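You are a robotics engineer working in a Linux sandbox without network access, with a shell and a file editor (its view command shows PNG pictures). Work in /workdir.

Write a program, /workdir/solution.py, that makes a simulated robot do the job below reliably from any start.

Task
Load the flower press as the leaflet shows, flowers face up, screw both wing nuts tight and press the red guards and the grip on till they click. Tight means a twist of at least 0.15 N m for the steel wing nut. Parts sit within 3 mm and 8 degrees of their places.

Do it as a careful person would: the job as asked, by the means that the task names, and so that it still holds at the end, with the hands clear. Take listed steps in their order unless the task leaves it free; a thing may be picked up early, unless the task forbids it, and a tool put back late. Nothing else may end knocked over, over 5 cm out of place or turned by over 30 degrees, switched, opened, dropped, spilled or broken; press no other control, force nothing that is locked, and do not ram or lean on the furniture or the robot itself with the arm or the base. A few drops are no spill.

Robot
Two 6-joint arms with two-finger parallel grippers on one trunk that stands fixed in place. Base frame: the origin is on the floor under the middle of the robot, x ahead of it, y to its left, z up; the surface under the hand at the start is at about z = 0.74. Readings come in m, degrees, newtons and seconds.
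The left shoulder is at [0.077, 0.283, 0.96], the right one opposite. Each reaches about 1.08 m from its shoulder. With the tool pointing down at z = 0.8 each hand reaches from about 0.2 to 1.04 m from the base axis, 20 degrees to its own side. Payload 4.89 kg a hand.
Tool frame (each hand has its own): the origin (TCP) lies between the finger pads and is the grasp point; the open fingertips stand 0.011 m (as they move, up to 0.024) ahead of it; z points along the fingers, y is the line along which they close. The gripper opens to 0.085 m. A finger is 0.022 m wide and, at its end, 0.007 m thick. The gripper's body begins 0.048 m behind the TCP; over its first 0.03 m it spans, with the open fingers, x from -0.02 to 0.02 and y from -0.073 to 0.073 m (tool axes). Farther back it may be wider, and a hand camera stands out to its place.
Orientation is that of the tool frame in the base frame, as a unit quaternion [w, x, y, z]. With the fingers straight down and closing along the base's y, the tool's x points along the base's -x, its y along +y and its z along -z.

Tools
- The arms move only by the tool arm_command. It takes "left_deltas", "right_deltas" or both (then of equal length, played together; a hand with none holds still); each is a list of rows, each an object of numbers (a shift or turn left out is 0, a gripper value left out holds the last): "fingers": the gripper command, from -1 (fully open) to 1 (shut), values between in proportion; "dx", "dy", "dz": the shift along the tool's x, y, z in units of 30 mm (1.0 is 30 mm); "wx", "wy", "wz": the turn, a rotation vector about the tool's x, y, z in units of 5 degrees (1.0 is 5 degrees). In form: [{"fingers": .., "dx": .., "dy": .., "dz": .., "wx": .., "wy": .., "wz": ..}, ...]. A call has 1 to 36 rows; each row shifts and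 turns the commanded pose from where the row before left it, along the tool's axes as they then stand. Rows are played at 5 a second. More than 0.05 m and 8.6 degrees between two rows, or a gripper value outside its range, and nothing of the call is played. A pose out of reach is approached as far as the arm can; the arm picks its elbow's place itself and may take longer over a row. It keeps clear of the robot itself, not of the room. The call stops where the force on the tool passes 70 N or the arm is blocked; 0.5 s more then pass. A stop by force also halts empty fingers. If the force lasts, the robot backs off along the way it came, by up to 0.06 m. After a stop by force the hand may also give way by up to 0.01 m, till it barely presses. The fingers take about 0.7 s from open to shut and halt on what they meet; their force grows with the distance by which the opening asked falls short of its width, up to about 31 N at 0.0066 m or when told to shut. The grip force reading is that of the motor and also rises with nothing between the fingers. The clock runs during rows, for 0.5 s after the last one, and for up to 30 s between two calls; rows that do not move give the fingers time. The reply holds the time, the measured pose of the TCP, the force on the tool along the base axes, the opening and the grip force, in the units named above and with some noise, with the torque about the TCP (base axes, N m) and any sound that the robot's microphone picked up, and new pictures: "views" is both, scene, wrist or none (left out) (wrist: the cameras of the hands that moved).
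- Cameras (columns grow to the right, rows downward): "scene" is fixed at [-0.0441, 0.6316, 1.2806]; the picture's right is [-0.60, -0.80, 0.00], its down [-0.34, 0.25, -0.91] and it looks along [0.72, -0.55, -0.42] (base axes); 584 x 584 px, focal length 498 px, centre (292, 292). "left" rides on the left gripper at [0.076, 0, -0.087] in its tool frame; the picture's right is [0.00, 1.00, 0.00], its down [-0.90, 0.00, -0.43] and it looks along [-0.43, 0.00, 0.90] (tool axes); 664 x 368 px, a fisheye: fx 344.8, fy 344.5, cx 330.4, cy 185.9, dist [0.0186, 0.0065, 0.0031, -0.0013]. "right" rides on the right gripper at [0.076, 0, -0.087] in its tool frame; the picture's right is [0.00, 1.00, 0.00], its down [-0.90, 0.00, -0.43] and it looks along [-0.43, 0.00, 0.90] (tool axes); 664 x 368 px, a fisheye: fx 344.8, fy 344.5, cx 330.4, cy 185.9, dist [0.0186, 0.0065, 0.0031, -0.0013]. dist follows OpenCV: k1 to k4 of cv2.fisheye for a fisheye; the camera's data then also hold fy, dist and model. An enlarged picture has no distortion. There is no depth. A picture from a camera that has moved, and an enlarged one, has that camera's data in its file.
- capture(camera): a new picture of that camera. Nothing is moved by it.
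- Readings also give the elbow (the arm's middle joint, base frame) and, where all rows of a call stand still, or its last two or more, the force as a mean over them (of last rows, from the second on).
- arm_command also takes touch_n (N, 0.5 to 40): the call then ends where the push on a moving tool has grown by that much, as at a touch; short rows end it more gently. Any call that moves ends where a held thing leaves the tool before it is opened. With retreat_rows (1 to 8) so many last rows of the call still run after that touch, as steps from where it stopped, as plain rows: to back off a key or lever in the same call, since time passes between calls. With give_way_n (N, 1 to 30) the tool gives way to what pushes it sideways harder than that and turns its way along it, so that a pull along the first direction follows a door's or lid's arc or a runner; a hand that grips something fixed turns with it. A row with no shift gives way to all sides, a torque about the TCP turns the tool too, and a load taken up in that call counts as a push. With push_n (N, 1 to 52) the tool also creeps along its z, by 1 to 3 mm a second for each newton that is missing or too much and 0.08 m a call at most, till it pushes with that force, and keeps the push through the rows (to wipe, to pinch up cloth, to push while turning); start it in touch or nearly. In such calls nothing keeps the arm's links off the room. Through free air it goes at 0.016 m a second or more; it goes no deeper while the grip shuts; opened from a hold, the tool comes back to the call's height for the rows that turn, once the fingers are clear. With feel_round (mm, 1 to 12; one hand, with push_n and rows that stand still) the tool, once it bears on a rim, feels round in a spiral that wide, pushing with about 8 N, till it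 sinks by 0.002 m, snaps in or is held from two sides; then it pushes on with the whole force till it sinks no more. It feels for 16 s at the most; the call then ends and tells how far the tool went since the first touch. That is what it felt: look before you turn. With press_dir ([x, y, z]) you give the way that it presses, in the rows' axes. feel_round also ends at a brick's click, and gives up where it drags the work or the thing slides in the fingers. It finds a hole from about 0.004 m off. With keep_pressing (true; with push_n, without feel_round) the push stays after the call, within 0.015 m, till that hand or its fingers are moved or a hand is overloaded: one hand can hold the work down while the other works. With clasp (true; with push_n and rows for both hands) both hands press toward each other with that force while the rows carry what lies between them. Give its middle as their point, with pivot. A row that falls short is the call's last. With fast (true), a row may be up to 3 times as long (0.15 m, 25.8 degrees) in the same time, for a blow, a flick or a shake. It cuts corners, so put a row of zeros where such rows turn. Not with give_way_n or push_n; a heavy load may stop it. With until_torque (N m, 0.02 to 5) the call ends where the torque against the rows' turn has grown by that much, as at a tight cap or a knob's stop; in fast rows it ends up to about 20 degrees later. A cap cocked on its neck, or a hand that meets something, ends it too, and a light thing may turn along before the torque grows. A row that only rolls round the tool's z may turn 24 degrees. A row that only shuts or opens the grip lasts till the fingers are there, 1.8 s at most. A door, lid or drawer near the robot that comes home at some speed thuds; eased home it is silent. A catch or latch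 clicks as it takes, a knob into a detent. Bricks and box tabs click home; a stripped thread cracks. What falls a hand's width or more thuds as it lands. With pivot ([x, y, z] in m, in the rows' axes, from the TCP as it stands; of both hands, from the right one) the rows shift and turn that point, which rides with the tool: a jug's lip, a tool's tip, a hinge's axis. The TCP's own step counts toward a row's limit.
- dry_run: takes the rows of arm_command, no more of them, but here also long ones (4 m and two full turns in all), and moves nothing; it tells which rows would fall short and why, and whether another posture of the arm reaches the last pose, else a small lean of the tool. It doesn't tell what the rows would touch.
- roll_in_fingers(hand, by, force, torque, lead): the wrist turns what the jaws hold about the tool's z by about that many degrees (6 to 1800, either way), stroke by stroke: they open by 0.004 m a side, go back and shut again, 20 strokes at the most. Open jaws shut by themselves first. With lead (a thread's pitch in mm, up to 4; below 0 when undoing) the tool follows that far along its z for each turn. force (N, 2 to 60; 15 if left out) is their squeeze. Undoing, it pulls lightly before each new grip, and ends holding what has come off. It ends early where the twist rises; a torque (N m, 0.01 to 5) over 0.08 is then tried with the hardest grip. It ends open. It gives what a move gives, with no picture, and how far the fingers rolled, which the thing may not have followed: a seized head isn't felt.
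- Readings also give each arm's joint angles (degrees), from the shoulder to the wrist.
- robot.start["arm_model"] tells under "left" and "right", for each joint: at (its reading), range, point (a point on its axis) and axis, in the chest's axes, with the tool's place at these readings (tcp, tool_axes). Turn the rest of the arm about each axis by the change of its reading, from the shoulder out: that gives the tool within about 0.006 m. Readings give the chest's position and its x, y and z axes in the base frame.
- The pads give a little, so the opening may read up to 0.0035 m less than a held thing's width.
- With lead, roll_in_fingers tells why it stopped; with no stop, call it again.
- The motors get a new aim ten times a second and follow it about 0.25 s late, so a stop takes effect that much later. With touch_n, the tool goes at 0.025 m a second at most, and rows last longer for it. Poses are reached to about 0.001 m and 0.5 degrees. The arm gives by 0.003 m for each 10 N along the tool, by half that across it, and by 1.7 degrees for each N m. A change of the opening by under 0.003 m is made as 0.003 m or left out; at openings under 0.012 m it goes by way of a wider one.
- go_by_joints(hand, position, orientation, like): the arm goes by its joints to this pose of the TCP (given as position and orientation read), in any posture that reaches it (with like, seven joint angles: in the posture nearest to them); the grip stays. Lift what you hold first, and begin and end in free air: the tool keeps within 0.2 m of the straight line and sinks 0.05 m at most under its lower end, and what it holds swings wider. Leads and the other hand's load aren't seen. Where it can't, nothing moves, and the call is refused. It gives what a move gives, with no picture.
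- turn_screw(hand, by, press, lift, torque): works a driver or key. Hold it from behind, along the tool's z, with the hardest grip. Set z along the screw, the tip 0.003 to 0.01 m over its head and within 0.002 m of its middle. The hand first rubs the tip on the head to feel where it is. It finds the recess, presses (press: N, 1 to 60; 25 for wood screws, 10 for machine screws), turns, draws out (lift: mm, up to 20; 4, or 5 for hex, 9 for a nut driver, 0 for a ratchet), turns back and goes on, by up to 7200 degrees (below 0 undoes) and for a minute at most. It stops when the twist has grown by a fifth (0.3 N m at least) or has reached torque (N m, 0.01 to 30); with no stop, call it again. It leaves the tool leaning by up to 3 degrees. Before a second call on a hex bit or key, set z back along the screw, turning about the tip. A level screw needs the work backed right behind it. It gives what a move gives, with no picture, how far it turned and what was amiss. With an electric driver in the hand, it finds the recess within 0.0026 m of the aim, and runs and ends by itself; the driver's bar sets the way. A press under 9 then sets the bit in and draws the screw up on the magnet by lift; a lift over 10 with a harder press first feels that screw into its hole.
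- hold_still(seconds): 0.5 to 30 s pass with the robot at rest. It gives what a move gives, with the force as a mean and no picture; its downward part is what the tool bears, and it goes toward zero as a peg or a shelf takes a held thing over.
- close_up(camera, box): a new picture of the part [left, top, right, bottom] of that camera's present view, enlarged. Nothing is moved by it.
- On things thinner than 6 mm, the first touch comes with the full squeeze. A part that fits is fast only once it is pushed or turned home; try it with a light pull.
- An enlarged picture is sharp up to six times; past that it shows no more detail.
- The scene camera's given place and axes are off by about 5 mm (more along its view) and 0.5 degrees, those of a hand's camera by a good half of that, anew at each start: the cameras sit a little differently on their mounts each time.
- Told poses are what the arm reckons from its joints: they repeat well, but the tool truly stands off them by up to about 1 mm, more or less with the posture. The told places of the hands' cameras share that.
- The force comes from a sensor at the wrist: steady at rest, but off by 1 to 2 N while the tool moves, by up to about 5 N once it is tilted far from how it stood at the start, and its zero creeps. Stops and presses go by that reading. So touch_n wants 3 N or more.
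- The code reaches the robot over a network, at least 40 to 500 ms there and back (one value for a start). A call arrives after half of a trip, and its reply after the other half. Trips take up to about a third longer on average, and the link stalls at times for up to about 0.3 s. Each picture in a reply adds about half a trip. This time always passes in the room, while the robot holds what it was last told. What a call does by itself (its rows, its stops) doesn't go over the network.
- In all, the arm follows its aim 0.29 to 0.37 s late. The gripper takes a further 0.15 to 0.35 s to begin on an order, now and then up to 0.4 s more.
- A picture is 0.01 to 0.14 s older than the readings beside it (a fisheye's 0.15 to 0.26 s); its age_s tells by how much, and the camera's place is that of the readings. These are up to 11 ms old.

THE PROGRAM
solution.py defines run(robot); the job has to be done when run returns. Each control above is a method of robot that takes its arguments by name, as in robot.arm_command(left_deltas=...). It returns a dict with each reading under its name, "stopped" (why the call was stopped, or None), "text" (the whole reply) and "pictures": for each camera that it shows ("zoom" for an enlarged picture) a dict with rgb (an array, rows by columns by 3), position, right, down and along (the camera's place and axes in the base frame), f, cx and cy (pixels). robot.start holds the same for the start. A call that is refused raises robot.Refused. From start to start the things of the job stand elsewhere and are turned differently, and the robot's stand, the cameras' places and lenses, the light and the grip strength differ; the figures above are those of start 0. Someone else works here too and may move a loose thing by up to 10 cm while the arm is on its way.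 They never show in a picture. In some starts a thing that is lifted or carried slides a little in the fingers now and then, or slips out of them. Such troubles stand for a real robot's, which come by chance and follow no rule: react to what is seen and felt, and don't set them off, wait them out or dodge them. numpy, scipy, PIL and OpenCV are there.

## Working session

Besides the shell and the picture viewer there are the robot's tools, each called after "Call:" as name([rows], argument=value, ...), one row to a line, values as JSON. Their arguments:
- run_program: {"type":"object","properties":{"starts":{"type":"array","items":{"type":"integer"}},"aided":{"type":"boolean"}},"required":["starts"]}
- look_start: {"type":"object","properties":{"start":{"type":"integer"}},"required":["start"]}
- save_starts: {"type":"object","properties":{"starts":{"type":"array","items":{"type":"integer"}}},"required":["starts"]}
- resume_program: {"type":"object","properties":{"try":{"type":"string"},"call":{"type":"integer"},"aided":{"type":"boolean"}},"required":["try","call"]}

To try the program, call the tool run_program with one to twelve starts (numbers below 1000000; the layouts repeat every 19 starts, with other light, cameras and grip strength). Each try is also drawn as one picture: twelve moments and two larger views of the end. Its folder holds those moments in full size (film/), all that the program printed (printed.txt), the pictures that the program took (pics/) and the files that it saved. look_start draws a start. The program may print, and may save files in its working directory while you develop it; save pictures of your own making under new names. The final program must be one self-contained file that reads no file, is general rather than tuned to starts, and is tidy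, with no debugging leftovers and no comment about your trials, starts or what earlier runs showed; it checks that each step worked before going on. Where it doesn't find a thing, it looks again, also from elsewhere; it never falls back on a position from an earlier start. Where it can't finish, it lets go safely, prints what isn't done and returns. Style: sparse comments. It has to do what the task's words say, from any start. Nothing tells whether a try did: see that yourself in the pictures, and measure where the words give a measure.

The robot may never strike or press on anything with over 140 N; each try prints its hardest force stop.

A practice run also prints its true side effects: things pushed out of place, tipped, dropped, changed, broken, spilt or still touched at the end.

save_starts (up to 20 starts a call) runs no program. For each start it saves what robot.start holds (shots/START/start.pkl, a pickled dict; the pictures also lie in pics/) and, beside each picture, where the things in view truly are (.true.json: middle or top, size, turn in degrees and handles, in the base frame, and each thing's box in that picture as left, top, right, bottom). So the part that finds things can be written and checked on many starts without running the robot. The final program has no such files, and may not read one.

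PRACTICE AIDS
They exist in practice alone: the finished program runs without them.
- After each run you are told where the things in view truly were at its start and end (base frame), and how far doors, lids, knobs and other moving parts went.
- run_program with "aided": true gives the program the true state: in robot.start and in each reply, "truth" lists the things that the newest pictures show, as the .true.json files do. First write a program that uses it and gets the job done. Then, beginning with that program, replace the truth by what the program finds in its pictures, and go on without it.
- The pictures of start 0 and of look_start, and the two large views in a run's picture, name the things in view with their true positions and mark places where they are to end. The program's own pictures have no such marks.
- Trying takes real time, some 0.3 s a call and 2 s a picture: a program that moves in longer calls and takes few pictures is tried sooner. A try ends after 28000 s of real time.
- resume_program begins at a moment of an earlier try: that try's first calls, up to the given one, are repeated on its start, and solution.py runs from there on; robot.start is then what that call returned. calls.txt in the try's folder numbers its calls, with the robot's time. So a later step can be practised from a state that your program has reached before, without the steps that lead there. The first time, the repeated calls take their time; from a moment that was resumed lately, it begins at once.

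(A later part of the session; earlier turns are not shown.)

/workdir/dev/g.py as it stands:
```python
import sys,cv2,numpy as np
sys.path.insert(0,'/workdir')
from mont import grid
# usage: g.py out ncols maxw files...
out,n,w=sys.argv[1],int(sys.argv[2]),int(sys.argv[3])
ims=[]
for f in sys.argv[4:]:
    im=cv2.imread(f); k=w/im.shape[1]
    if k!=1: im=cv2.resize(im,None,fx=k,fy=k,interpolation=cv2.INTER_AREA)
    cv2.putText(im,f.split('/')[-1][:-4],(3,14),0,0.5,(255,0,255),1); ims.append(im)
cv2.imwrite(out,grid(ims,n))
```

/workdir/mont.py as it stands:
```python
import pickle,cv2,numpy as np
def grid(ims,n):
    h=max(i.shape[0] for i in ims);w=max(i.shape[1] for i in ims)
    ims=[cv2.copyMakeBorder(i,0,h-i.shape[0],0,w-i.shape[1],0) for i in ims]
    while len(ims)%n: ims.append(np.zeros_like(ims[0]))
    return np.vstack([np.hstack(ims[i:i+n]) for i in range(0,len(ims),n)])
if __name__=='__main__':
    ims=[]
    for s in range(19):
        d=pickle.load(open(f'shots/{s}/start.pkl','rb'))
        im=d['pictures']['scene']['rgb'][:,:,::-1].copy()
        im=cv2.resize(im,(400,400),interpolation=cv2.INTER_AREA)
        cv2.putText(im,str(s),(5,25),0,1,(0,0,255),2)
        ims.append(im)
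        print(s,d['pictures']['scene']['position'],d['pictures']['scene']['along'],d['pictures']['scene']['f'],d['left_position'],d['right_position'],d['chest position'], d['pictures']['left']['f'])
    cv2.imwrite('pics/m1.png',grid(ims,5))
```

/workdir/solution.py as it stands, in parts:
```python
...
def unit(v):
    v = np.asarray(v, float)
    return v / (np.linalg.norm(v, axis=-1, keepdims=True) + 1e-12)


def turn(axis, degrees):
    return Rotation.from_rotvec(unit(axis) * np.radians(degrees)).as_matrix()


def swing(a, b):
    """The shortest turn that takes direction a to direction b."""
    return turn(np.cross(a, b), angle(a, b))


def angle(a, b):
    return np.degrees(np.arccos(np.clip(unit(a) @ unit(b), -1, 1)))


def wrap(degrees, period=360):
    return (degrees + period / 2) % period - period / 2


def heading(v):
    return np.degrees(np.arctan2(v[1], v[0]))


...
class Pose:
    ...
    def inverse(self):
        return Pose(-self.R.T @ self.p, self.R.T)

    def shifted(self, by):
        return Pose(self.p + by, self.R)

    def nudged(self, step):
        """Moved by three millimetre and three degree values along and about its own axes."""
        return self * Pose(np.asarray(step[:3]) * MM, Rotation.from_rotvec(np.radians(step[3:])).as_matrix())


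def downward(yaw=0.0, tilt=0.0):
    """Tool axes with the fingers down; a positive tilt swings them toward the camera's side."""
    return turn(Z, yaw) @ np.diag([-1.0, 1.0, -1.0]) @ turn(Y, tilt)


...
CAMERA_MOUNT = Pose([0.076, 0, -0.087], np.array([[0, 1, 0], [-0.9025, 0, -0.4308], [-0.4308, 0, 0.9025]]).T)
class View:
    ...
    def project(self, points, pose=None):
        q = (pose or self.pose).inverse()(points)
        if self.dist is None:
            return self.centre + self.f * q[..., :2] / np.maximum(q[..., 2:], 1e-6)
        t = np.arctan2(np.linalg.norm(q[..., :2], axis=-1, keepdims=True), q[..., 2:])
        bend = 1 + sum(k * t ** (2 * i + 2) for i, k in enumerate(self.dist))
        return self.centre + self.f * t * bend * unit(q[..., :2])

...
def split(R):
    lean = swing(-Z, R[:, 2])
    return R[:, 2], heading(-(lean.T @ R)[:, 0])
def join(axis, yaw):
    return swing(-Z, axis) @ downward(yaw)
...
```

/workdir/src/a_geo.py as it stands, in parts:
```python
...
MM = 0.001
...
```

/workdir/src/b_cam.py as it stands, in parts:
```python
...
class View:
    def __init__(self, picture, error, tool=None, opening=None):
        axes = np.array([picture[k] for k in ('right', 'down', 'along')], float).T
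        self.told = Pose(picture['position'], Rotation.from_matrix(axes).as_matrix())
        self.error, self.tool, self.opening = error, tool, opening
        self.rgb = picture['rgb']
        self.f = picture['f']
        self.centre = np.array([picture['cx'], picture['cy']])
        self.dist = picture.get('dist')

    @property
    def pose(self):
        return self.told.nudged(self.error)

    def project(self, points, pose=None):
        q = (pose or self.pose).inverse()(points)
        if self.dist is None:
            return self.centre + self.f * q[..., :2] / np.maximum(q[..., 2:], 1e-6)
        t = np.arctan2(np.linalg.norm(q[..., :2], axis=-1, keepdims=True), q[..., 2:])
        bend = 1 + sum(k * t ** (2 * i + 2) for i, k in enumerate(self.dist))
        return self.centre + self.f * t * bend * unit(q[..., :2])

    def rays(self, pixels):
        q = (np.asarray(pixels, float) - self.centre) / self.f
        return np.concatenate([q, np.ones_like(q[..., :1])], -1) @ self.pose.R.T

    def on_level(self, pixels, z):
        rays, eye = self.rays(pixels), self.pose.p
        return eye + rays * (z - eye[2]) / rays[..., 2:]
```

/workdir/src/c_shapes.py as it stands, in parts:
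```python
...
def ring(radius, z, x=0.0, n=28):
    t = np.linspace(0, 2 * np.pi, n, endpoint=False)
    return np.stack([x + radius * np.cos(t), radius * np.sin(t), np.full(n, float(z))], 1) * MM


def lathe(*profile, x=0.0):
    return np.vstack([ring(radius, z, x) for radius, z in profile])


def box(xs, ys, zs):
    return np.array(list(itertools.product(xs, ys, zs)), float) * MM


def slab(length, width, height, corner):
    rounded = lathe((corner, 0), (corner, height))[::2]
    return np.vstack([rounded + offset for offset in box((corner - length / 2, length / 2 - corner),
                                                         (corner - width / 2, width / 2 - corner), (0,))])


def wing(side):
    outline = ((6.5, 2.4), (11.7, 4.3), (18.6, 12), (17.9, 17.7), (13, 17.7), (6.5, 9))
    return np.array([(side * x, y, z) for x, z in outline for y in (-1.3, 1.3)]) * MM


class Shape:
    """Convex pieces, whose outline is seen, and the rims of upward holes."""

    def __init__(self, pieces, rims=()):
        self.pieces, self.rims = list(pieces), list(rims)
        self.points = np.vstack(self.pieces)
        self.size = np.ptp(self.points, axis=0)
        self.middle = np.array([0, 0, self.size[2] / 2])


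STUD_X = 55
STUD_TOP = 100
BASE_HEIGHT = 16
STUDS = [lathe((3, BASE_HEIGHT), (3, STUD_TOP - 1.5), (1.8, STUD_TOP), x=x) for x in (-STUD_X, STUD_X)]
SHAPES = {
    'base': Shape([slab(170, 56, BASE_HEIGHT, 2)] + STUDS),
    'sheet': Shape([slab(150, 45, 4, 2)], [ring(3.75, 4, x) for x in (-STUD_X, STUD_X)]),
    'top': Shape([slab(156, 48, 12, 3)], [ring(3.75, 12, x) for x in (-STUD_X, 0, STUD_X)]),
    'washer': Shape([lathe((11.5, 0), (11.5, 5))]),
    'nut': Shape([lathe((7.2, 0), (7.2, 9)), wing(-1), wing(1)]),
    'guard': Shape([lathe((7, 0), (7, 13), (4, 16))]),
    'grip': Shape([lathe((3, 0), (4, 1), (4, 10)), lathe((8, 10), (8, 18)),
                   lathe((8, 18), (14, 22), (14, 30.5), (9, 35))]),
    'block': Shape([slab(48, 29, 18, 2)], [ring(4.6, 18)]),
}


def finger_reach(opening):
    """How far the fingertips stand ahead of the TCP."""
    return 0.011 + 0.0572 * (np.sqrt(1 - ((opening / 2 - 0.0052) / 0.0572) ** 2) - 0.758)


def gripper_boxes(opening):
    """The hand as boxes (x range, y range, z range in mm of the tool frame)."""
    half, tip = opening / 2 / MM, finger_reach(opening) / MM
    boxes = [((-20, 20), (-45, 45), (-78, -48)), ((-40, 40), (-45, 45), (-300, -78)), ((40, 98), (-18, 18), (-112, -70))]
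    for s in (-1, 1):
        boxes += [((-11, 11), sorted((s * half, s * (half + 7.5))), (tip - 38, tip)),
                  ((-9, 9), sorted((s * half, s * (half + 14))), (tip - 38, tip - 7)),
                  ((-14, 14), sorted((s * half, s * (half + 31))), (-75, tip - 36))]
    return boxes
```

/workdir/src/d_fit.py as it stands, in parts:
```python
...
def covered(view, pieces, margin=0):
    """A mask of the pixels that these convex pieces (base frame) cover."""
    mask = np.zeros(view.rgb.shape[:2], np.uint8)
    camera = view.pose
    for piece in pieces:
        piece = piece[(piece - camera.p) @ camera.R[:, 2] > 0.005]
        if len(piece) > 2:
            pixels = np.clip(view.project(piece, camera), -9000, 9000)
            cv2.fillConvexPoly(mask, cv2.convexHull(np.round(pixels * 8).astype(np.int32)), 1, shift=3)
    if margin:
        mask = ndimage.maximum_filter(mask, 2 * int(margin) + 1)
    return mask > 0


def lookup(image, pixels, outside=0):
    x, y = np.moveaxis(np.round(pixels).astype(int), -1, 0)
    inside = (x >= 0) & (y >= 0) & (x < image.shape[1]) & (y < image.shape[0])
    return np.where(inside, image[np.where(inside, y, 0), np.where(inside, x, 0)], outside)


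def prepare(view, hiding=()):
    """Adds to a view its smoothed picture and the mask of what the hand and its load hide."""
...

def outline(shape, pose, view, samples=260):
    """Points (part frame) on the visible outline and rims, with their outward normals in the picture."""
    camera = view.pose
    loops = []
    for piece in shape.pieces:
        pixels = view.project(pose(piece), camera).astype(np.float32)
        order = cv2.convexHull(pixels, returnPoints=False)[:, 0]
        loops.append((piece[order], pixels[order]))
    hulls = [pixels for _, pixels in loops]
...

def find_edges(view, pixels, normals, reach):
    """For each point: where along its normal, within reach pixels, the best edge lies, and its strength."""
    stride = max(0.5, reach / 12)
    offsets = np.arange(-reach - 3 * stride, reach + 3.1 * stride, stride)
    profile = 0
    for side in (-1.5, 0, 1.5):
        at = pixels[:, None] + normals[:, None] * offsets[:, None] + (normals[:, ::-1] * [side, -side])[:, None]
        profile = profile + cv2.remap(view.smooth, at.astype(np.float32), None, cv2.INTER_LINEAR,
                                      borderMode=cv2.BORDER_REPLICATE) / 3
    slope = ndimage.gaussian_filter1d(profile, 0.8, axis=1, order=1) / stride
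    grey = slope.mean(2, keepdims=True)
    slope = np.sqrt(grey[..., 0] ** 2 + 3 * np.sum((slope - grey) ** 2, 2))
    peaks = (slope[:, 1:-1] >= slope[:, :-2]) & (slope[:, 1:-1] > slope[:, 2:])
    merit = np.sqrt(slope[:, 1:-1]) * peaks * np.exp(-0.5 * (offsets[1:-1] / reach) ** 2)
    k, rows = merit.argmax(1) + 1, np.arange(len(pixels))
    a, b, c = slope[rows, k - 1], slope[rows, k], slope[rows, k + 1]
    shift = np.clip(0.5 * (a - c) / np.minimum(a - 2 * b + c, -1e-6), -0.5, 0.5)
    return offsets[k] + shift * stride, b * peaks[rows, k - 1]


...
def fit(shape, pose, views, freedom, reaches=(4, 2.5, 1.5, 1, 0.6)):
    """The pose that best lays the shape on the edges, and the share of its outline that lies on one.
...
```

```bash
cd /workdir; sed -i 's/^STUD_X = 55/STUD_X = 61/' src/c_shapes.py
cat > src/f_arm.py <<'E'


# ---------------------------------------------------------------- one arm

SHOULDER = np.array([0.06, 0.42, 0.96])
STILL = {'dx': 0.0}


class Trouble(Exception):
    """A step did not work; the job looks again and goes on from what it sees."""


def lean_and_yaw(R):
    return R[:, 2], heading(-(swing(-Z, R[:, 2]).T @ R)[:, 0])


class Arm:
    def __init__(self, robot, name):
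        self.robot, self.name = robot, name
        self.side = 1 if name == 'left' else -1
        self.lens = robot.start['pictures'].get(name) or dict(f=344.8,cx=330.4,cy=185.9,dist=[0.0186,0.0065,0.0031,-0.0013])
        self.camera_error = np.zeros(6)
        self.read(robot.start)
        self.aim = self.pose

    def read(self, reply):
        get = lambda key: reply[f'{self.name}_{key}']
        w, x, y, z = get('orientation')
        self.pose = Pose(get('position'), Rotation.from_quat([x, y, z, w]).as_matrix())
        self.force, self.moment = np.array(get('contact_force')), np.array(get('moment'))
        self.opening, self.squeeze, self.reply = get('grip_width'), get('grip_force'), reply

    def posture(self, pose):
        """The shoulder's distance to the wrist, the wrist's roll and the arm's heading at this pose."""
        z = pose.R[:, 2]
        wrist = pose.p - 0.242 * z - SHOULDER * [1, self.side, 1]
        azimuth = heading(wrist) + self.side * np.degrees(np.arcsin(min(1, 0.134 / np.hypot(*wrist[:2]))))
        out, across = turn(Z, azimuth) @ X, turn(Z, azimuth) @ Y
        link = unit(np.cross(z, across))
        wrist = wrist - 0.1 * link
        roll = np.degrees(np.arctan2(pose.R[:, 1] @ link, -pose.R[:, 0] @ link))
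        return np.hypot(wrist @ out, wrist[2]), roll, azimuth

    def reaches(self, *poses):
        return all(0.25 < stretch < 0.803 and abs(roll) < 162 for stretch, roll, _ in map(self.posture, poses))

    def path(self, start, goal, step=0.04, degrees=8):
        """Poses along a straight line, turning the way that the wrist's range allows."""
        ends = []
        for pose in (start, goal):
            lean, yaw = lean_and_yaw(pose.R)
            _, roll, azimuth = self.posture(pose)
            ends.append((lean, azimuth - roll + wrap(yaw - azimuth + roll)))
        (lean0, yaw0), (lean1, yaw1) = ends
        leaning = angle(lean0, lean1)
        spin = np.hypot(leaning, abs(yaw1 - yaw0) + leaning * angle(lean0, -Z) / 100)
        count = int(np.ceil(max(np.linalg.norm(goal.p - start.p) / step, spin / degrees, 1e-6)))
        return [Pose(start.p + t * (goal.p - start.p),
                     swing(-Z, turn(np.cross(lean0, lean1), t * leaning) @ lean0) @ downward(yaw0 + t * (yaw1 - yaw0)))
                for t in np.arange(1, count + 1) / count]

    def follow(self, poses, opening=None, still=1, **options):
        """Plays the poses as rows. Returns why the arm stopped early, or None."""
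        rows, poses = [], list(poses)
        poses += (poses or [self.aim])[-1:] * still
        for a, b in zip([self.aim] + poses, poses):
            d = a.inverse() * b
            values = np.concatenate([d.p / 0.03, np.degrees(Rotation.from_matrix(d.R).as_rotvec()) / 5])
            rows.append(dict(zip(('dx', 'dy', 'dz', 'wx', 'wy', 'wz'), np.round(values, 6).tolist())))
        if opening is not None:
            rows[0]['fingers'] = float(np.clip(1 - 2 * opening / 0.085, -1, 1))
        for i in range(0, len(rows), 36):
            self.read(self.robot.arm_command(**{self.name + '_deltas': rows[i:i + 36]}, **options))
            if self.reply['stopped']:
                self.aim = self.pose
                return self.reply['stopped']
        self.aim = self.pose if 'push_n' in options else poses[-1]
        return None

    def move(self, goal, opening=None, step=0.04, **options):
        return self.follow(self.path(self.aim, goal, step), opening, **options)

    def grip(self, opening):
        self.follow([self.aim], opening, still=0)
        return self.opening

    def look(self, at=None, width=None, hiding=()):
        """An enlarged picture about this point, about width metres across."""
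        centre, half = np.array([332.0, 184.0]), 184
        if at is not None:
            camera = (self.pose * CAMERA_MOUNT).nudged(self.camera_error)
            lens = View(dict(self.lens, rgb=None, position=camera.p, right=camera.R[:, 0], down=camera.R[:, 1],
                             along=camera.R[:, 2]), np.zeros(6))
            if width:
                half = int(np.clip(lens.f * width / 2 / np.linalg.norm(at - camera.p), 56, 184))
            centre = np.clip(lens.project(at), half, [664 - half, 368 - half]).round()
        reply = self.robot.close_up(camera=self.name, box=[int(v) for v in (*(centre - half), *(centre + half))])
        return prepare(View(reply['pictures']['zoom'], self.camera_error, self.pose, self.opening), hiding)
E
cat > dev/dbg.py <<'E'


import pickle,time,sys
LOG=[]
_look=Arm.look
def _dlook(self,*a,**k):
    v=_look(self,*a,**k)
    v.n=len(LOG)
    LOG.append(dict(position=v.told.p,right=v.told.R[:,0],down=v.told.R[:,1],along=v.told.R[:,2],f=v.f,cx=v.centre[0],cy=v.centre[1],
        enc=cv2.imencode('.jpg',v.rgb,[1,96,cv2.IMWRITE_JPEG_SAMPLING_FACTOR,cv2.IMWRITE_JPEG_SAMPLING_FACTOR_444])[1],tag=sys._getframe(1).f_code.co_name,hand=self.name,tool=(v.tool.p,v.tool.R),opening=v.opening,error=self.camera_error.copy(),time=self.reply['time']))
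    return v
Arm.look=_dlook
def dump(): pickle.dump(LOG,open('log.pkl','wb'))
def st(a,tag=''):
    z,y=lean_and_yaw(a.pose.R)
    print(tag,'t',a.reply['time'],'p',(a.pose.p*1000).round(1),'z',z[:2].round(3),'yaw %.1f'%y,'F',a.force,'M',a.moment,'w',a.opening,a.squeeze,'|'.join(l for l in a.reply['text'].split('\n') if not l.startswith(('left','right','chest','time'))))
def ps(p): return '%s yaw %.2f z %s'%((p.p*1000).round(2),heading(p.R[:,0]),p.R[:,2].round(3))
def draw(v,shape,pose,im=None,col=(255,0,255)):
    im=v.rgb.copy() if im is None else im
    pts,n=outline(shape,pose,v)
    for u in v.project(pose(pts)): cv2.circle(im,(int(u[0]*16),int(u[1]*16)),12,col,-1,cv2.LINE_AA,4)
    return im
def show(name,v,*sp):
    im=v.rgb.copy()
    for s,p in sp: im=draw(v,s,p,im)
    cv2.imwrite(name+'.png',im[:,:,::-1])
def scene(robot,name,P,half=50):
    c=View(robot.capture(camera='scene')['pictures']['scene'],np.zeros(6)); u=np.clip(c.project(np.array(P)),half,584-half)
    cv2.imwrite(name+'.png',robot.close_up(camera='scene',box=[int(x) for x in (*(u-half),*(u+half))])['pictures']['zoom']['rgb'][:,:,::-1])
def eye(p,R): return Pose(np.array(p)-R@CAMERA_MOUNT.p,R)
E
cat > dev/e4.py <<'E'
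ERR={'right':[1.45,-1.03,-4.7,0.27,0.03,0.23],'left':[0.62,1.12,-3.7,-0.02,0.18,-0.09]}
def arms(robot):
    A=[Arm(robot,'left'),Arm(robot,'right')]
    for a in A: a.camera_error[:]=ERR[a.name]
    return A
def run(robot):
  try:
    L,R=arms(robot); sh=SHAPES['sheet']; bs=SHAPES['base']
    base=Pose([.796,.019,.74],turn(Z,-13))
    vs=[]
    for dy in (-.05,.05):
        L.move(eye(base([-.08,dy,.28]),downward(-13))); vs.append(L.look())
    base,q=fit(bs,base,vs,[5,5,3,.3,.3,3]); print('base',ps(base),q); show('b0',vs[0],(bs,base))
    P=Pose([.766,.283,.75],turn(Z,0))
    L.move(eye(P([-.07,0,.2]),downward(0))); v=L.look(); P,q=fit(sh,P,[v],[5,5,2,1,1,3]); print('plate',ps(P),q)
    G=P*Pose([.015,0,-.0015+finger_reach(.045)],downward(0))
    L.move(G.shifted(Z*.03),opening=.055); v=L.look(); P,q=fit(sh,P,[v],[3,3,2,1,1,3]); print('plate',ps(P),q); show('p1',v,(sh,P))
    G=P*Pose([.015,0,-.0015+finger_reach(.045)],downward(0))
    L.move(G.shifted(Z*.008)); print(L.move(G,step=.0015,touch_n=4)); st(L,'down')
    L.grip(0.040); st(L,'grip'); plan=L.pose.inverse()*P
    L.move(G.shifted(Z*.04)); st(L,'lift'); v=L.look(); Q,q=fit(sh,L.pose*plan,[v],[3,3,3,3,3,3]); held=L.pose.inverse()*Q
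    print('plan',ps(plan)); print('held',ps(held),q); show('h1',v,(sh,Q))
    goal=lambda z,dy=0: base*Pose([0,dy,z])*held.inverse()
    L.move(G.shifted(Z*.12))
    vs=[]
    for dy in (.06,-.06):
        L.move(goal(.115,dy)); v=L.look(hiding=[(L.pose*held)(sh.points)]); b2,q=fit(bs,base,[v],[3,3,2,.3,.3,3]); print('base',ps(b2),q); show('b_%d'%(dy>0),v,(bs,b2)); vs.append(v)
    base,q=fit(bs,base,vs,[3,3,2,.3,.3,3]); print('base',ps(base),q)
    L.move(goal(.104)); v=L.look(); show('al',v); v=L.look(base([-.061,0,.1]),.03); show('al2',v)
    print('rel',ps(base.inverse()*L.pose*held))
    print(L.move(goal(.088),step=.0015,touch_n=4)); st(L,'thread'); scene(robot,'s1',base([0,0,.1]))
    print(L.move(goal(.024),step=.004,touch_n=6)); st(L,'slide')
    print(L.move(goal(.012),step=.001,touch_n=4)); st(L,'seat'); scene(robot,'s2',base([0,0,.05]))
    L.follow([L.aim]*3); st(L,'rest')
    g=L.aim.shifted(Z*.002); L.move(g); st(L,'up2')
    L.grip(.056); st(L,'open'); L.move(goal(.13)); v=L.look(); 
    b2,q=fit(bs,base,[v],[3,3,2,.3,.3,3]); print('base',ps(b2),q); P,q=fit(sh,base*Pose([0,0,.016]),[v],[2,2,3,1,1,2]); print('sheet',ps(b2.inverse()*P),q); show('end',v,(bs,b2),(sh,P))
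  finally: dump()
E
cat > mk.sh <<'E'
#!/bin/bash
cd /workdir; cat src/[a-f]_*.py dev/dbg.py "$@" > solution.py; python3 -m py_compile solution.py
E
chmod +x mk.sh; ./mk.sh dev/e4.py
```

```text
(no output)
```

Call:
run_program(starts=[1], aided=true)

```text
start 1: the program ran to its end; ended at 37 s after 33 calls; force stops 0; side effects: none; picture: runs/009_start1/film.png
truly, at the start (base frame, m): flower press base middle [0.796, 0.019, 0.79], turned -13.0 degrees; corrugated divider middle [0.797, 0.131, 0.752], turned -2.0 degrees; flower blotter middle [0.78, -0.36, 0.752], turned -3.0 degrees; corrugated divider middle [0.794, 0.22, 0.752], turned 0.0 degrees; flower blotter middle [0.766, -0.188, 0.752], turned -13.0 degrees; corrugated divider middle [0.766, 0.283, 0.752], turned 0.0 degrees; flower blotter middle [0.762, -0.279, 0.752], turned 2.0 degrees; corrugated divider middle [0.762, 0.359, 0.752], turned -3.0 degrees; flower blotter middle [0.779, -0.46, 0.752], turned 21.0 degrees; corrugated divider middle [0.8, 0.449, 0.752], turned -11.0 degrees; flower press top middle [0.879, -0.143, 0.752], turned -42.0 degrees; thick washer middle [0.629, 0.331, 0.747], turned -90.0 degrees; thick washer middle [0.643, 0.437, 0.749], turned -85.0 degrees; steel wing nut middle [0.647, -0.176, 0.747], turned 57.0 degrees; steel wing nut middle [0.647, -0.42, 0.747], turned -74.0 degrees; stud guard middle [0.766, -0.07, 0.748], turned -129.0 degrees
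truly, at the end (base frame, m): flower press base middle [0.796, 0.019, 0.79], turned -13.0 degrees; corrugated divider middle [0.797, 0.131, 0.752], turned -2.0 degrees; flower blotter middle [0.78, -0.36, 0.752], turned -3.0 degrees; corrugated divider middle [0.794, 0.22, 0.752], turned 0.0 degrees; flower blotter middle [0.766, -0.188, 0.752], turned -13.0 degrees; corrugated divider middle [0.797, 0.018, 0.758], turned -12.0 degrees; flower blotter middle [0.762, -0.279, 0.752], turned 2.0 degrees; corrugated divider middle [0.762, 0.359, 0.752], turned -3.0 degrees; flower blotter middle [0.779, -0.46, 0.752], turned 21.0 degrees; corrugated divider middle [0.8, 0.449, 0.752], turned -11.0 degrees; flower press top middle [0.879, -0.143, 0.752], turned -42.0 degrees; thick washer middle [0.629, 0.331, 0.747], turned -90.0 degrees; thick washer middle [0.643, 0.437, 0.749], turned -85.0 degrees; steel wing nut middle [0.647, -0.176, 0.747], turned 57.0 degrees; steel wing nut middle [0.647, -0.42, 0.747], turned -74.0 degrees; stud guard middle [0.766, -0.07, 0.748], turned -129.0 degrees
base [795.22  18.3  739.27] yaw -12.74 z [-0.001 -0.004  1.   ] 0.6428571343421936
plate [765.54 282.01 750.13] yaw -0.50 z [-0.004 -0.002  1.   ] 0.9935483870967742
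plate [765.62 282.34 750.73] yaw -0.45 z [-0.004 -0.001  1.   ] 0.9994394961735077
None
down t 11.4 p [780.4 282.7 771.1] z [0. 0.] yaw -0.3 F [0.1 0.4 0.4] M [-0.05  0.02  0.01] w 0.0551 0.0 
grip t 12.7 p [780.4 282.7 771.3] z [ 0.002 -0.   ] yaw -0.3 F [0.2 0.4 0.5] M [-0.05  0.03  0.01] w 0.0446 18.3 
lift t 13.9 p [780.3 282.6 811.1] z [ 0.002 -0.   ] yaw -0.3 F [ 0.1  0.1 -0.3] M [-0.02  0.01  0.  ] w 0.0446 18.9 
plan [14.82 -0.45 20.54] yaw -179.90 z [ 0.002 -0.001 -1.   ]
held [14.85 -0.3  20.88] yaw -179.92 z [-0.002 -0.001 -1.   ] 0.950530035335689
base [795.48  18.42 738.91] yaw -12.69 z [-0.002 -0.003  1.   ] 0.9782608695652174
base [795.47  18.17 738.74] yaw -12.83 z [-0.002 -0.002  1.   ] 0.9456521739130435
base [795.44  18.27 738.55] yaw -12.76 z [-0.002 -0.003  1.   ] 0.9567567567567568
rel [  0.39   0.49 103.58] yaw 0.27 z [0.003 0.001 1.   ]
None
thread t 24.2 p [810.5  14.9 847.2] z [0.    0.002] yaw -12.4 F [0.3 0.4 0.4] M [-0.06  0.04  0.01] w 0.0446 18.6 
None
slide t 28.6 p [810.3  15.2 783.6] z [0.    0.002] yaw -12.4 F [-0.1 -0.1  0.2] M [ 0.01 -0.03  0.02] w 0.0446 18.5 
stopped in row 9 (left hand): the force on the tool changed by as much as was asked; the commanded pose now lies on the row's line, as far along as the tool got
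seat t 31.1 p [810.7  14.8 778.4] z [0.    0.002] yaw -12.4 F [-0.2  0.3  1.3] M [-0.03  0.03  0.01] w 0.0446 18.8 stopped in row 9 (left hand): the force on the tool changed by as much as was asked; the commanded pose now lies on the row's line, as far along as the tool got
rest t 32.8 p [810.6  14.9 778.4] z [0.    0.002] yaw -12.4 F [ 0.2 -0.1  0.1] M [0.02 0.02 0.02] w 0.0446 18.1 
up2 t 33.9 p [810.7  15.  780.1] z [0.    0.002] yaw -12.4 F [ 0.  -0.2  0. ] M [ 0.04 -0.01  0.  ] w 0.0446 18.4 
open t 35.1 p [810.8  14.9 780.1] z [0.    0.002] yaw -12.4 F [0.1 0.2 0.1] M [-0.02  0.01  0.  ] w 0.0562 0.0 
base [795.43  18.01 738.36] yaw -12.72 z [-0.002 -0.     1.   ] 0.9409090876579285
sheet [ 0.86 -0.09 18.54] yaw 0.32 z [ 0.009 -0.001  1.   ] 0.868289053440094
```

```bash
cd /workdir/runs/009_start1; python3 ../../dev/g.py /workdir/pics/a.png 4 400 p1.png h1.png b_1.png b_0.png al.png al2.png s2.png end.png
```

```text
(no output)
```

View /workdir/pics/a.png

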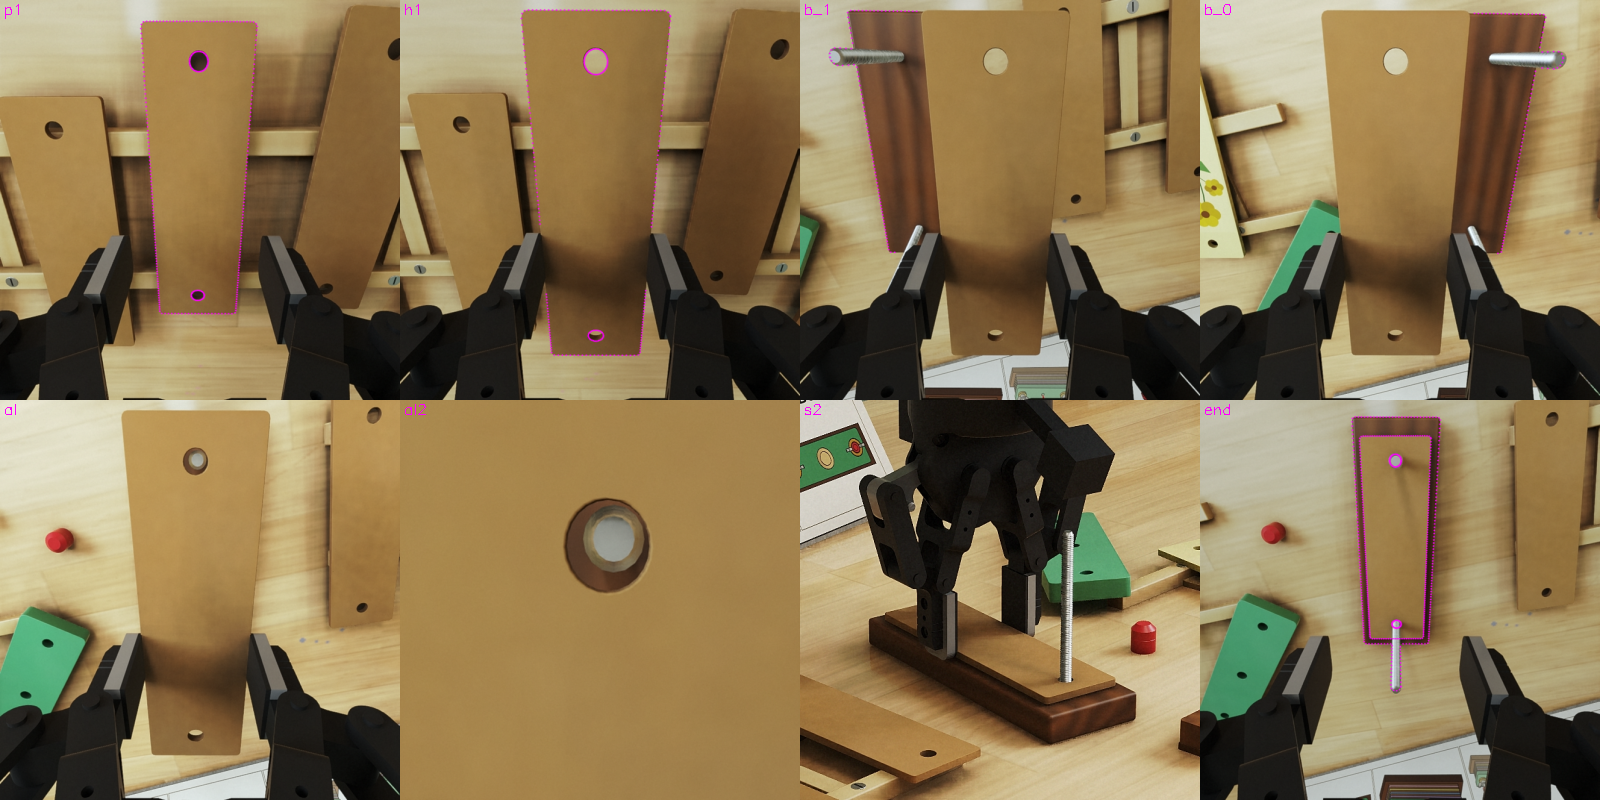

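```bash
cd /workdir; python3 - <<'E'
import re
s=open('src/c_shapes.py').read()
a=s.index('class Shape:'); b=s.index("def finger_reach")
s=s[:a]+'''class Shape:
    """Convex pieces whose joint outline is seen, rims that face up, screens that hide them, and further shapes."""

    def __init__(self, pieces, rims=(), screens=(), extras=()):
        self.pieces, self.rims, self.screens, self.extras = list(pieces), list(rims), list(screens), list(extras)
        self.points = np.vstack(self.pieces + self.screens)
        self.size = np.ptp(self.points, axis=0)
        self.middle = Z * (self.points[:, 2].min() + self.size[2] / 2)


STUD_X, STUD_TOP, BASE_TOP = 61, 100, 16
STUD_TIPS = box((-STUD_X, STUD_X), (0,), (STUD_TOP,))


def stud(foot, x=0.0):
    return Shape([lathe((2.85, foot), (2.85, STUD_TOP - 1.2), (1.8, STUD_TOP), x=x)], [ring(1.8, STUD_TOP, x)])


def press_shape(level):
    """The press, loaded up to this level."""
    studs = [stud(level, x) for x in (-STUD_X, STUD_X)]
    load = [slab(158, 50, level, 2)] if level > BASE_TOP else []
    board = np.vstack([slab(170, 56, BASE_TOP - 1.5, 2), slab(167.5, 53.5, BASE_TOP, 2)])
    return Shape([board], screens=load + [s.points for s in studs], extras=studs)


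SHAPES = {
    'base': press_shape(BASE_TOP),
    'sheet': Shape([slab(150, 45, 4, 2)], [ring(3.75, 4, x) for x in (-STUD_X, STUD_X)]),
    'top': Shape([slab(156, 48, 12, 3)], [ring(3.75, 12, x) for x in (-STUD_X, 0, STUD_X)]),
    'washer': Shape([lathe((11.5, 0), (11.5, 5))]),
    'nut': Shape([lathe((7.2, 0), (7.2, 9)), wing(-1), wing(1)]),
    'guard': Shape([lathe((7, 0), (7, 13), (4, 16))]),
    'grip': Shape([lathe((3, 0), (4, 1), (4, 10)), lathe((8, 10), (8, 18)),
                   lathe((8, 18), (14, 22), (14, 30.5), (9, 35))]),
    'block': Shape([slab(48, 29, 18, 2)], [ring(4.6, 18)]),
}


'''+s[b:]
open('src/c_shapes.py','w').write(s)
s=open('src/d_fit.py').read()
a=s.index('def outline('); b=s.index("def find_edges")
s=s[:a]+'''def hull(piece, pose, view):
    pixels = view.project(pose(piece)).astype(np.float32)
    order = cv2.convexHull(pixels, returnPoints=False)[:, 0]
    return piece[order], pixels[order]


def within(polygon, pixels, margin):
    sides = np.roll(polygon, -1, 0) - polygon
    inward = unit(sides[:, ::-1] * [-1, 1])
    return (np.einsum('psk,sk->ps', pixels[:, None] - polygon, inward) > -margin).all(1)


def outline(shape, pose, view, samples=260):
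    """Points (part frame) on the visible outline and rims, with their normals in the picture."""
    solids = [hull(piece, pose, view) for piece in shape.pieces]
    screens = [hull(piece, pose, view)[1] for piece in shape.screens]
    from_above = (view.pose.p - pose(shape.middle)) @ pose.R[:, 2] > 0
    loops = solids + [(rim, view.project(pose(rim))) for rim in shape.rims if from_above]
    lengths = [np.linalg.norm(np.roll(pixels, -1, 0) - pixels, axis=1) for _, pixels in loops]
    spacing = sum(map(np.sum, lengths)) / samples
    found = [outline(extra, pose, view, samples // 3) for extra in shape.extras]
    for i, ((corners, pixels), length) in enumerate(zip(loops, lengths)):
        ends, solid = np.cumsum(length), i < len(solids)
        along = np.arange(0, ends[-1], max(1.5, spacing if solid else spacing / 3))
        k = np.searchsorted(ends, along, side='right')
        after = (k + 1) % len(corners)
        share = 1 - (ends[k] - along) / (length[k] + 1e-9)
        points = corners[k] + share[:, None] * (corners[after] - corners[k])
        seen = view.project(pose(points))
        keep = ~lookup(view.hidden, seen, True)
        for other in screens + [polygon for j, (_, polygon) in enumerate(solids) if solid and j != i]:
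            keep &= ~within(other, seen, 1.5)
        found.append((points[keep], unit((pixels[after] - pixels[k])[:, ::-1] * [1, -1])[keep]))
    return tuple(map(np.vstack, zip(*found)))


'''+s[b:]
open('src/d_fit.py','w').write(s)
s=open('src/b_cam.py').read()
s=s.replace('''        self.error, self.tool, self.opening = error, tool, opening
''','''        self.pose, self.tool, self.opening = self.told.nudged(error), tool, opening
''').replace('''    @property
    def pose(self):
        return self.told.nudged(self.error)

''','').replace('''    def project(self, points, pose=None):
        q = (pose or self.pose).inverse()(points)''','''    def project(self, points):
        q = (points - self.pose.p) @ self.pose.R''')
open('src/b_cam.py','w').write(s)
s=open('src/d_fit.py').read()
s=s.replace("view.project(piece, camera)","view.project(piece)")
open('src/d_fit.py','w').write(s)
E
cat > dev/x.py <<'E'
ERR={'right':[1.45,-1.03,-4.7,0.27,0.03,0.23],'left':[0.62,1.12,-3.7,-0.02,0.18,-0.09]}
def arms(robot):
    A=[Arm(robot,'left'),Arm(robot,'right')]
    for a in A: a.camera_error[:]=ERR[a.name]
    return A
def park(a): a.move(Pose([a.aim.p[0],a.aim.p[1],max(a.aim.p[2],.9)],a.aim.R)); a.move(Pose([.62,.33*a.side,.92],downward()),opening=.085)
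def seebase(a,base,level):
    a.move(eye(base([-.07,0,.25]),downward(heading(base.R[:,0])))); v=a.look()
    b,q=fit(press_shape(level),base,[v],[3,3,2,.1,.1,3]); print(a.name,'base',ps(b),round(q,2)); return b,v
E
cat > dev/e5.py <<'E'
def run(robot):
  try:
    L,R=arms(robot)
    base=Pose([.796,.019,.74],turn(Z,-13)); level=16
    D=[(.797,.131,-2),(.794,.22,0),(.766,.283,0),(.762,.359,-3),(.8,.449,-11)]
    B=[(.78,-.36,-3),(.766,-.188,-13),(.762,-.279,2),(.779,-.46,21),(.879,-.143,-42)]
    base,_=seebase(L,base,16)
    for i in range(10):
        a=(L,R)[i%2]; x,y,yaw=(D,B)[i%2][i//2]; sh=SHAPES['top' if i==9 else 'sheet']; W=sh.size[1]
        P=Pose([x,y,.75 if i<9 else .746],turn(Z,yaw))
        a.move(eye(P([-.07,0,.23]),downward(yaw))); v=a.look(); P,q=fit(sh,P,[v],[5,5,4,3,5,3],(6,4,2.5,1.5,1,.6))
        g=lambda: P*Pose([.015,0,(-.0015 if i<9 else .003)+finger_reach(W)],downward(0))
        a.move(g().shifted(Z*.03),opening=W+.01); v=a.look(); P,q=fit(sh,P,[v],[3,3,2,1,1,3]); G=g()
        a.move(G.shifted(Z*.008)); s=a.move(G,step=.0015,touch_n=4)
        a.grip(W-.005); plan=a.pose.inverse()*P
        a.move(G.shifted(Z*.125)); v=a.look(); Q,q=fit(sh,a.pose*plan,[v],[3,3,3,2,3,3]); held=a.pose.inverse()*Q
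        print(i,'touch' if s else '',a.opening,'held',ps(held),round(q,2))
        if i==9: show('toph',v,(sh,Q))
        goal=lambda z: base*Pose([0,0,z])*held.inverse()
        a.move(goal(.105)); v=a.look(base(STUD_TIPS[0]),.03)
        hole=(a.pose*held)(ring(3.6,sh.size[2]/MM,-61)); v.hidden|=~covered(v,[hole])
        tip=base*Pose([-.061,0,0]); t2,q=fit(stud(level),tip,[v],[1.5,1.5,.01,.01,.01,.01],(1.2,.8,.5,.3)); show('tip%d'%i,v,(stud(level),t2))
        print('   tip shift',((t2.p-tip.p)*1000).round(2),round(q,2))
        base=base.shifted(t2.p-tip.p); a.move(goal(.103)); print('   rel',ps(base.inverse()*a.pose*held))
        s=a.move(goal(.090),step=.0015,touch_n=4)
        if s: st(a,'thread'); return
        s=a.move(goal(level*MM+.006),step=.005,touch_n=6)
        if s: st(a,'slide'); return
        s=a.move(goal(level*MM-.004),step=.001,touch_n=4); print('   seat',ps(base.inverse()*a.pose*held),a.force)
        a.move(a.aim.shifted(Z*.001)); a.grip(W+.01); a.move(goal(.11)); level+=sh.size[2]/MM
        base,v=seebase(a,base,level)
        P,q=fit(sh,base*Pose([0,0,level*MM-sh.size[2]]),[v],[2,2,3,1,1,2]); print('   sheet',ps(base.inverse()*P),round(q,2)); show('end%d'%i,v,(press_shape(level),base),(sh,P))
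        park(a)
  finally: dump()
E
./mk.sh dev/x.py dev/e5.py
```

```text
(no output)
```

Call:
run_program(starts=[1], aided=true)

```text
start 1: the program ran to its end; ended at 82 s after 59 calls; force stops 0; side effects: gw press card is still touched; picture: runs/010_start1/film.png
truly, at the start (base frame, m): flower press base middle [0.796, 0.019, 0.79], turned -13.0 degrees; corrugated divider middle [0.797, 0.131, 0.752], turned -2.0 degrees; flower blotter middle [0.78, -0.36, 0.752], turned -3.0 degrees; corrugated divider middle [0.794, 0.22, 0.752], turned 0.0 degrees; flower blotter middle [0.766, -0.188, 0.752], turned -13.0 degrees; corrugated divider middle [0.766, 0.283, 0.752], turned 0.0 degrees; flower blotter middle [0.762, -0.279, 0.752], turned 2.0 degrees; corrugated divider middle [0.762, 0.359, 0.752], turned -3.0 degrees; flower blotter middle [0.779, -0.46, 0.752], turned 21.0 degrees; corrugated divider middle [0.8, 0.449, 0.752], turned -11.0 degrees; flower press top middle [0.879, -0.143, 0.752], turned -42.0 degrees; thick washer middle [0.629, 0.331, 0.747], turned -90.0 degrees; thick washer middle [0.643, 0.437, 0.749], turned -85.0 degrees; steel wing nut middle [0.647, -0.176, 0.747], turned 57.0 degrees; steel wing nut middle [0.647, -0.42, 0.747], turned -74.0 degrees; stud guard middle [0.766, -0.07, 0.748], turned -129.0 degrees
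truly, at the end (base frame, m): flower press base middle [0.796, 0.019, 0.79], turned -12.0 degrees; corrugated divider middle [0.797, 0.019, 0.758], turned -12.0 degrees; flower blotter middle [0.796, 0.02, 0.762], turned -12.0 degrees; corrugated divider middle [0.795, 0.019, 0.841], turned -12.0 degrees; flower blotter middle [0.766, -0.188, 0.752], turned -13.0 degrees; corrugated divider middle [0.766, 0.283, 0.752], turned 0.0 degrees; flower blotter middle [0.762, -0.279, 0.752], turned 2.0 degrees; corrugated divider middle [0.762, 0.359, 0.752], turned -3.0 degrees; flower blotter middle [0.779, -0.46, 0.752], turned 21.0 degrees; corrugated divider middle [0.8, 0.449, 0.752], turned -11.0 degrees; flower press top middle [0.879, -0.143, 0.752], turned -42.0 degrees; thick washer middle [0.629, 0.331, 0.747], turned -90.0 degrees; thick washer middle [0.643, 0.437, 0.749], turned -85.0 degrees; steel wing nut middle [0.647, -0.176, 0.747], turned 57.0 degrees; steel wing nut middle [0.647, -0.42, 0.747], turned -74.0 degrees; stud guard middle [0.766, -0.07, 0.748], turned -129.0 degrees
left base [795.3   17.82 740.74] yaw -12.78 z [-0.     0.001  1.   ] 0.88
0  0.0446 held [15.44 -0.11 21.82] yaw -179.98 z [-0.004 -0.005 -1.   ] 0.94
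   tip shift [ 0.19  0.28 -0.  ] 0.4
   rel [  0.2    1.04 103.28] yaw -0.10 z [-0. -0.  1.]
   seat [ 0.59  0.66 15.58] yaw -0.10 z [-0.    -0.002  1.   ] [-0.1  0.1  0.4]
left base [794.88  18.4  739.29] yaw -12.34 z [-0.     0.001  1.   ] 0.83
   sheet [ 0.64  0.38 17.46] yaw 0.09 z [ 0.014 -0.001  1.   ] 0.87
1  0.0454 held [15.31 -0.82 21.42] yaw -179.79 z [ 0.003  0.002 -1.   ] 0.96
   tip shift [-0.36 -0.02  0.  ] 0.38
   rel [  0.93   0.38 103.42] yaw 0.08 z [-0.001  0.003  1.   ]
   seat [ 0.5   1.   21.98] yaw 0.20 z [0.003 0.002 1.   ] [-0.1 -0.3  1.2]
right base [795.87  18.61 739.66] yaw -12.42 z [0.001 0.001 1.   ] 0.83
   sheet [-1.01  0.74 22.95] yaw 0.27 z [ 0.014 -0.001  1.   ] 0.93
2  0.0446 held [13.69 -0.28 21.32] yaw -179.84 z [-0.004 -0.002 -1.   ] 0.94
   tip shift [-0.3  -0.17  0.  ] 0.42
   rel [ -1.73  -0.62 102.4 ] yaw -0.03 z [-0.005 -0.001  1.   ]
thread t 81.5 p [807.4  15.7 861.5] z [ 0.004 -0.002] yaw -12.3 F [ 0.   0.1 -0.2] M [-0.01 -0.01  0.  ] w 0.0446 18.2 stopped in row 5 (left hand): the force on the tool changed by as much as was asked; the commanded pose now lies on the row's line, as far along as the tool got
```

```bash
cd /workdir; python3 - <<'E'
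s=open('src/f_arm.py').read()
s=s.replace('''            if self.reply['stopped']:
                self.aim = self.pose
                return self.reply['stopped']
        self.aim = self.pose if 'push_n' in options else poses[-1]
        return None
''','''            if self.reply['stopped']:
                self.aim = self.pose
                if 'touch_n' in options and 'push_n' not in options:
                    near = min(poses, key=lambda pose: np.linalg.norm(pose.p - self.pose.p))
                    way = unit(poses[-1].p - first.p)
                    self.aim = near.shifted(way * (way @ (self.pose.p - near.p)))
                return self.reply['stopped']
        self.aim = self.pose if 'push_n' in options else poses[-1]
        return None
''').replace("rows, poses = [], list(poses)","rows, first, poses = [], self.aim, list(poses)")
s=s.replace('''    def grip(self, opening):''','''    def settle(self, goal):
        """Moves to the goal and corrects what the arm misses it by."""
        self.move(goal)
        for tolerance in (0.45, 0.55, 0.65, 0.75, 0.85):
            miss = goal.inverse() * self.pose
            spin = np.degrees(Rotation.from_matrix(miss.R).as_rotvec())
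            shift = self.pose.p - goal.p
            shifted = max(np.hypot(*shift[:2]), abs(shift[2]) / 1.5) > tolerance * MM
            turned = max(abs(spin[2]) * 2, np.hypot(*spin[:2])) > tolerance
            if not (shifted or turned):
                break
            self.aim = Pose(self.pose.p if shifted else goal.p, self.pose.R if turned else goal.R)
            self.move(goal)

    def grip(self, opening):''')
open('src/f_arm.py','w').write(s)
s=open('dev/e5.py').read()
s=s.replace("a.move(goal(.105))","a.settle(goal(.105))").replace("a.move(goal(.103))","a.settle(goal(.103))").replace("a.move(G.shifted(Z*.008))","a.settle(G.shifted(Z*.008))")
open('dev/e5.py','w').write(s)
E
./mk.sh dev/x.py dev/e5.py
```

```text
(no output)
```

Call:
run_program(starts=[1], aided=true)

```text
start 1: the program ran to its end; ended at 374 s after 272 calls; force stops 0; side effects: none; picture: runs/011_start1/film.png
truly, at the start (base frame, m): flower press base middle [0.796, 0.019, 0.79], turned -13.0 degrees; corrugated divider middle [0.797, 0.131, 0.752], turned -2.0 degrees; flower blotter middle [0.78, -0.36, 0.752], turned -3.0 degrees; corrugated divider middle [0.794, 0.22, 0.752], turned 0.0 degrees; flower blotter middle [0.766, -0.188, 0.752], turned -13.0 degrees; corrugated divider middle [0.766, 0.283, 0.752], turned 0.0 degrees; flower blotter middle [0.762, -0.279, 0.752], turned 2.0 degrees; corrugated divider middle [0.762, 0.359, 0.752], turned -3.0 degrees; flower blotter middle [0.779, -0.46, 0.752], turned 21.0 degrees; corrugated divider middle [0.8, 0.449, 0.752], turned -11.0 degrees; flower press top middle [0.879, -0.143, 0.752], turned -42.0 degrees; thick washer middle [0.629, 0.331, 0.747], turned -90.0 degrees; thick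 washer middle [0.643, 0.437, 0.749], turned -85.0 degrees; steel wing nut middle [0.647, -0.176, 0.747], turned 57.0 degrees; steel wing nut middle [0.647, -0.42, 0.747], turned -74.0 degrees; stud guard middle [0.766, -0.07, 0.748], turned -129.0 degrees
truly, at the end (base frame, m): flower press base middle [0.796, 0.019, 0.79], turned -13.0 degrees; corrugated divider middle [0.797, 0.019, 0.758], turned -13.0 degrees; flower blotter middle [0.796, 0.019, 0.762], turned -13.0 degrees; corrugated divider middle [0.796, 0.019, 0.766], turned -13.0 degrees; flower blotter middle [0.789, -0.037, 0.742], turned -14.0 degrees; corrugated divider middle [0.796, 0.019, 0.77], turned -13.0 degrees; flower blotter middle [0.796, 0.018, 0.773], turned -13.0 degrees; corrugated divider middle [0.796, 0.019, 0.777], turned -13.0 degrees; flower blotter middle [0.78, -0.463, 0.752], turned 22.0 degrees; corrugated divider middle [0.796, 0.019, 0.781], turned -12.0 degrees; flower press top middle [0.797, 0.019, 0.789], turned -13.0 degrees; thick washer middle [0.629, 0.331, 0.747], turned -90.0 degrees; thick washer middle [0.643, 0.437, 0.749], turned -85.0 degrees; steel wing nut middle [0.647, -0.176, 0.747], turned 57.0 degrees; steel wing nut middle [0.647, -0.42, 0.747], turned -74.0 degrees; stud guard middle [0.766, -0.07, 0.748], turned -129.0 degrees
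03 1.   ] 0.82
   sheet [-0.71  0.73 25.69] yaw -0.18 z [-0.006 -0.001  1.   ] 0.9
4  0.0446 held [14.71 -0.23 20.9 ] yaw -179.95 z [-0.007 -0.004 -1.   ] 0.94
   tip shift [-0.38  0.26 -0.  ] 0.64
   rel [ -0.39   0.21 103.17] yaw -0.01 z [ 0.005 -0.003  1.   ]
   seat [-0.13  0.17 28.97] yaw -0.01 z [ 0.005 -0.003  1.   ] [-0.2  0.1  0.3]
left base [795.09  18.38 740.77] yaw -12.80 z [0.    0.003 1.   ] 0.78
   sheet [-0.64  0.11 29.17] yaw 0.01 z [0.009 0.001 1.   ] 0.84
5  0.0446 held [14.29 -0.36 23.75] yaw 179.93 z [ 0.061  0.001 -0.998] 0.96
   tip shift [ 0.19 -0.59  0.  ] 0.36
   rel [1.0000e-01 6.4000e-01 1.0272e+02] yaw -0.11 z [0.001 0.    1.   ]
   seat [ 0.73  0.29 32.42] yaw -0.11 z [0.001 0.    1.   ] [-0.8 -0.4  0.3]
right base [795.44  17.97 740.84] yaw -12.70 z [0.001 0.003 1.   ] 0.76
   sheet [ 0.3  -0.21 34.12] yaw -0.13 z [-0.002  0.     1.   ] 0.78
6  0.0446 held [14.13 -0.09 20.25] yaw -179.83 z [ 0.002  0.006 -1.   ] 0.96
   tip shift [-0.14  0.25 -0.  ] 0.38
   rel [  0.19   0.23 102.91] yaw -0.22 z [-0.002  0.001  1.   ]
   seat [ 0.08  0.89 36.71] yaw -0.22 z [-0.002  0.001  1.   ] [-0.1  0.1  0.2]
left base [795.47  18.11 740.94] yaw -12.80 z [0.    0.003 1.   ] 0.74
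   sheet [-0.5   0.28 41.06] yaw -0.17 z [-0.001  0.002  1.   ] 0.75
7  0.0396 held [15.1   1.08 21.52] yaw 179.32 z [ 0.003 -0.006 -1.   ] 0.18
   tip shift [-0.22 -0.42  0.  ] 0.47
   rel [  0.3   -0.43 102.72] yaw -0.19 z [-0.004 -0.002  1.   ]
   seat [ 0.11 -0.91 40.52] yaw -0.19 z [-0.004 -0.002  1.   ] [-0.6 -0.4  0.5]
right base [796.05  17.86 741.57] yaw -12.74 z [-0.     0.003  1.   ] 0.73
   sheet [-0.71  0.41 41.43] yaw -0.17 z [-0.003  0.     1.   ] 0.78
8  0.0454 held [15.27 -0.11 21.29] yaw -179.63 z [-0.006  0.002 -1.   ] 0.93
   tip shift [-0.68  0.38 -0.  ] 0.51
   rel [  0.34  -0.25 103.28] yaw 0.20 z [ 0.002 -0.001  1.   ]
   seat [-1.300e-01  1.000e-02  4.438e+01] yaw 0.20 z [ 0.002 -0.001  1.   ] [0.2 0.3 0.3]
left base [795.22  18.18 740.54] yaw -12.81 z [-0.     0.003  1.   ] 0.73
   sheet [-0.31  0.84 48.35] yaw 0.38 z [ 0.016 -0.     1.   ] 0.69
9  0.0482 held [14.81 -1.28 25.03] yaw -179.70 z [-0.004  0.021 -1.   ] 0.91
   tip shift [ 0.46 -0.44  0.  ] 0.57
   rel [  0.57  -0.13 102.89] yaw -0.12 z [-0.003 -0.007  1.   ]
   seat [ 0.8   0.18 48.69] yaw -0.12 z [-0.003 -0.007  1.   ] [-0.8  0.1 -0.2]
right base [795.57  17.87 741.17] yaw -12.76 z [0.    0.003 1.   ] 0.8
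   sheet [ 0.98 -0.61 53.19] yaw -0.04 z [-0.003 -0.     1.   ] 0.54
```

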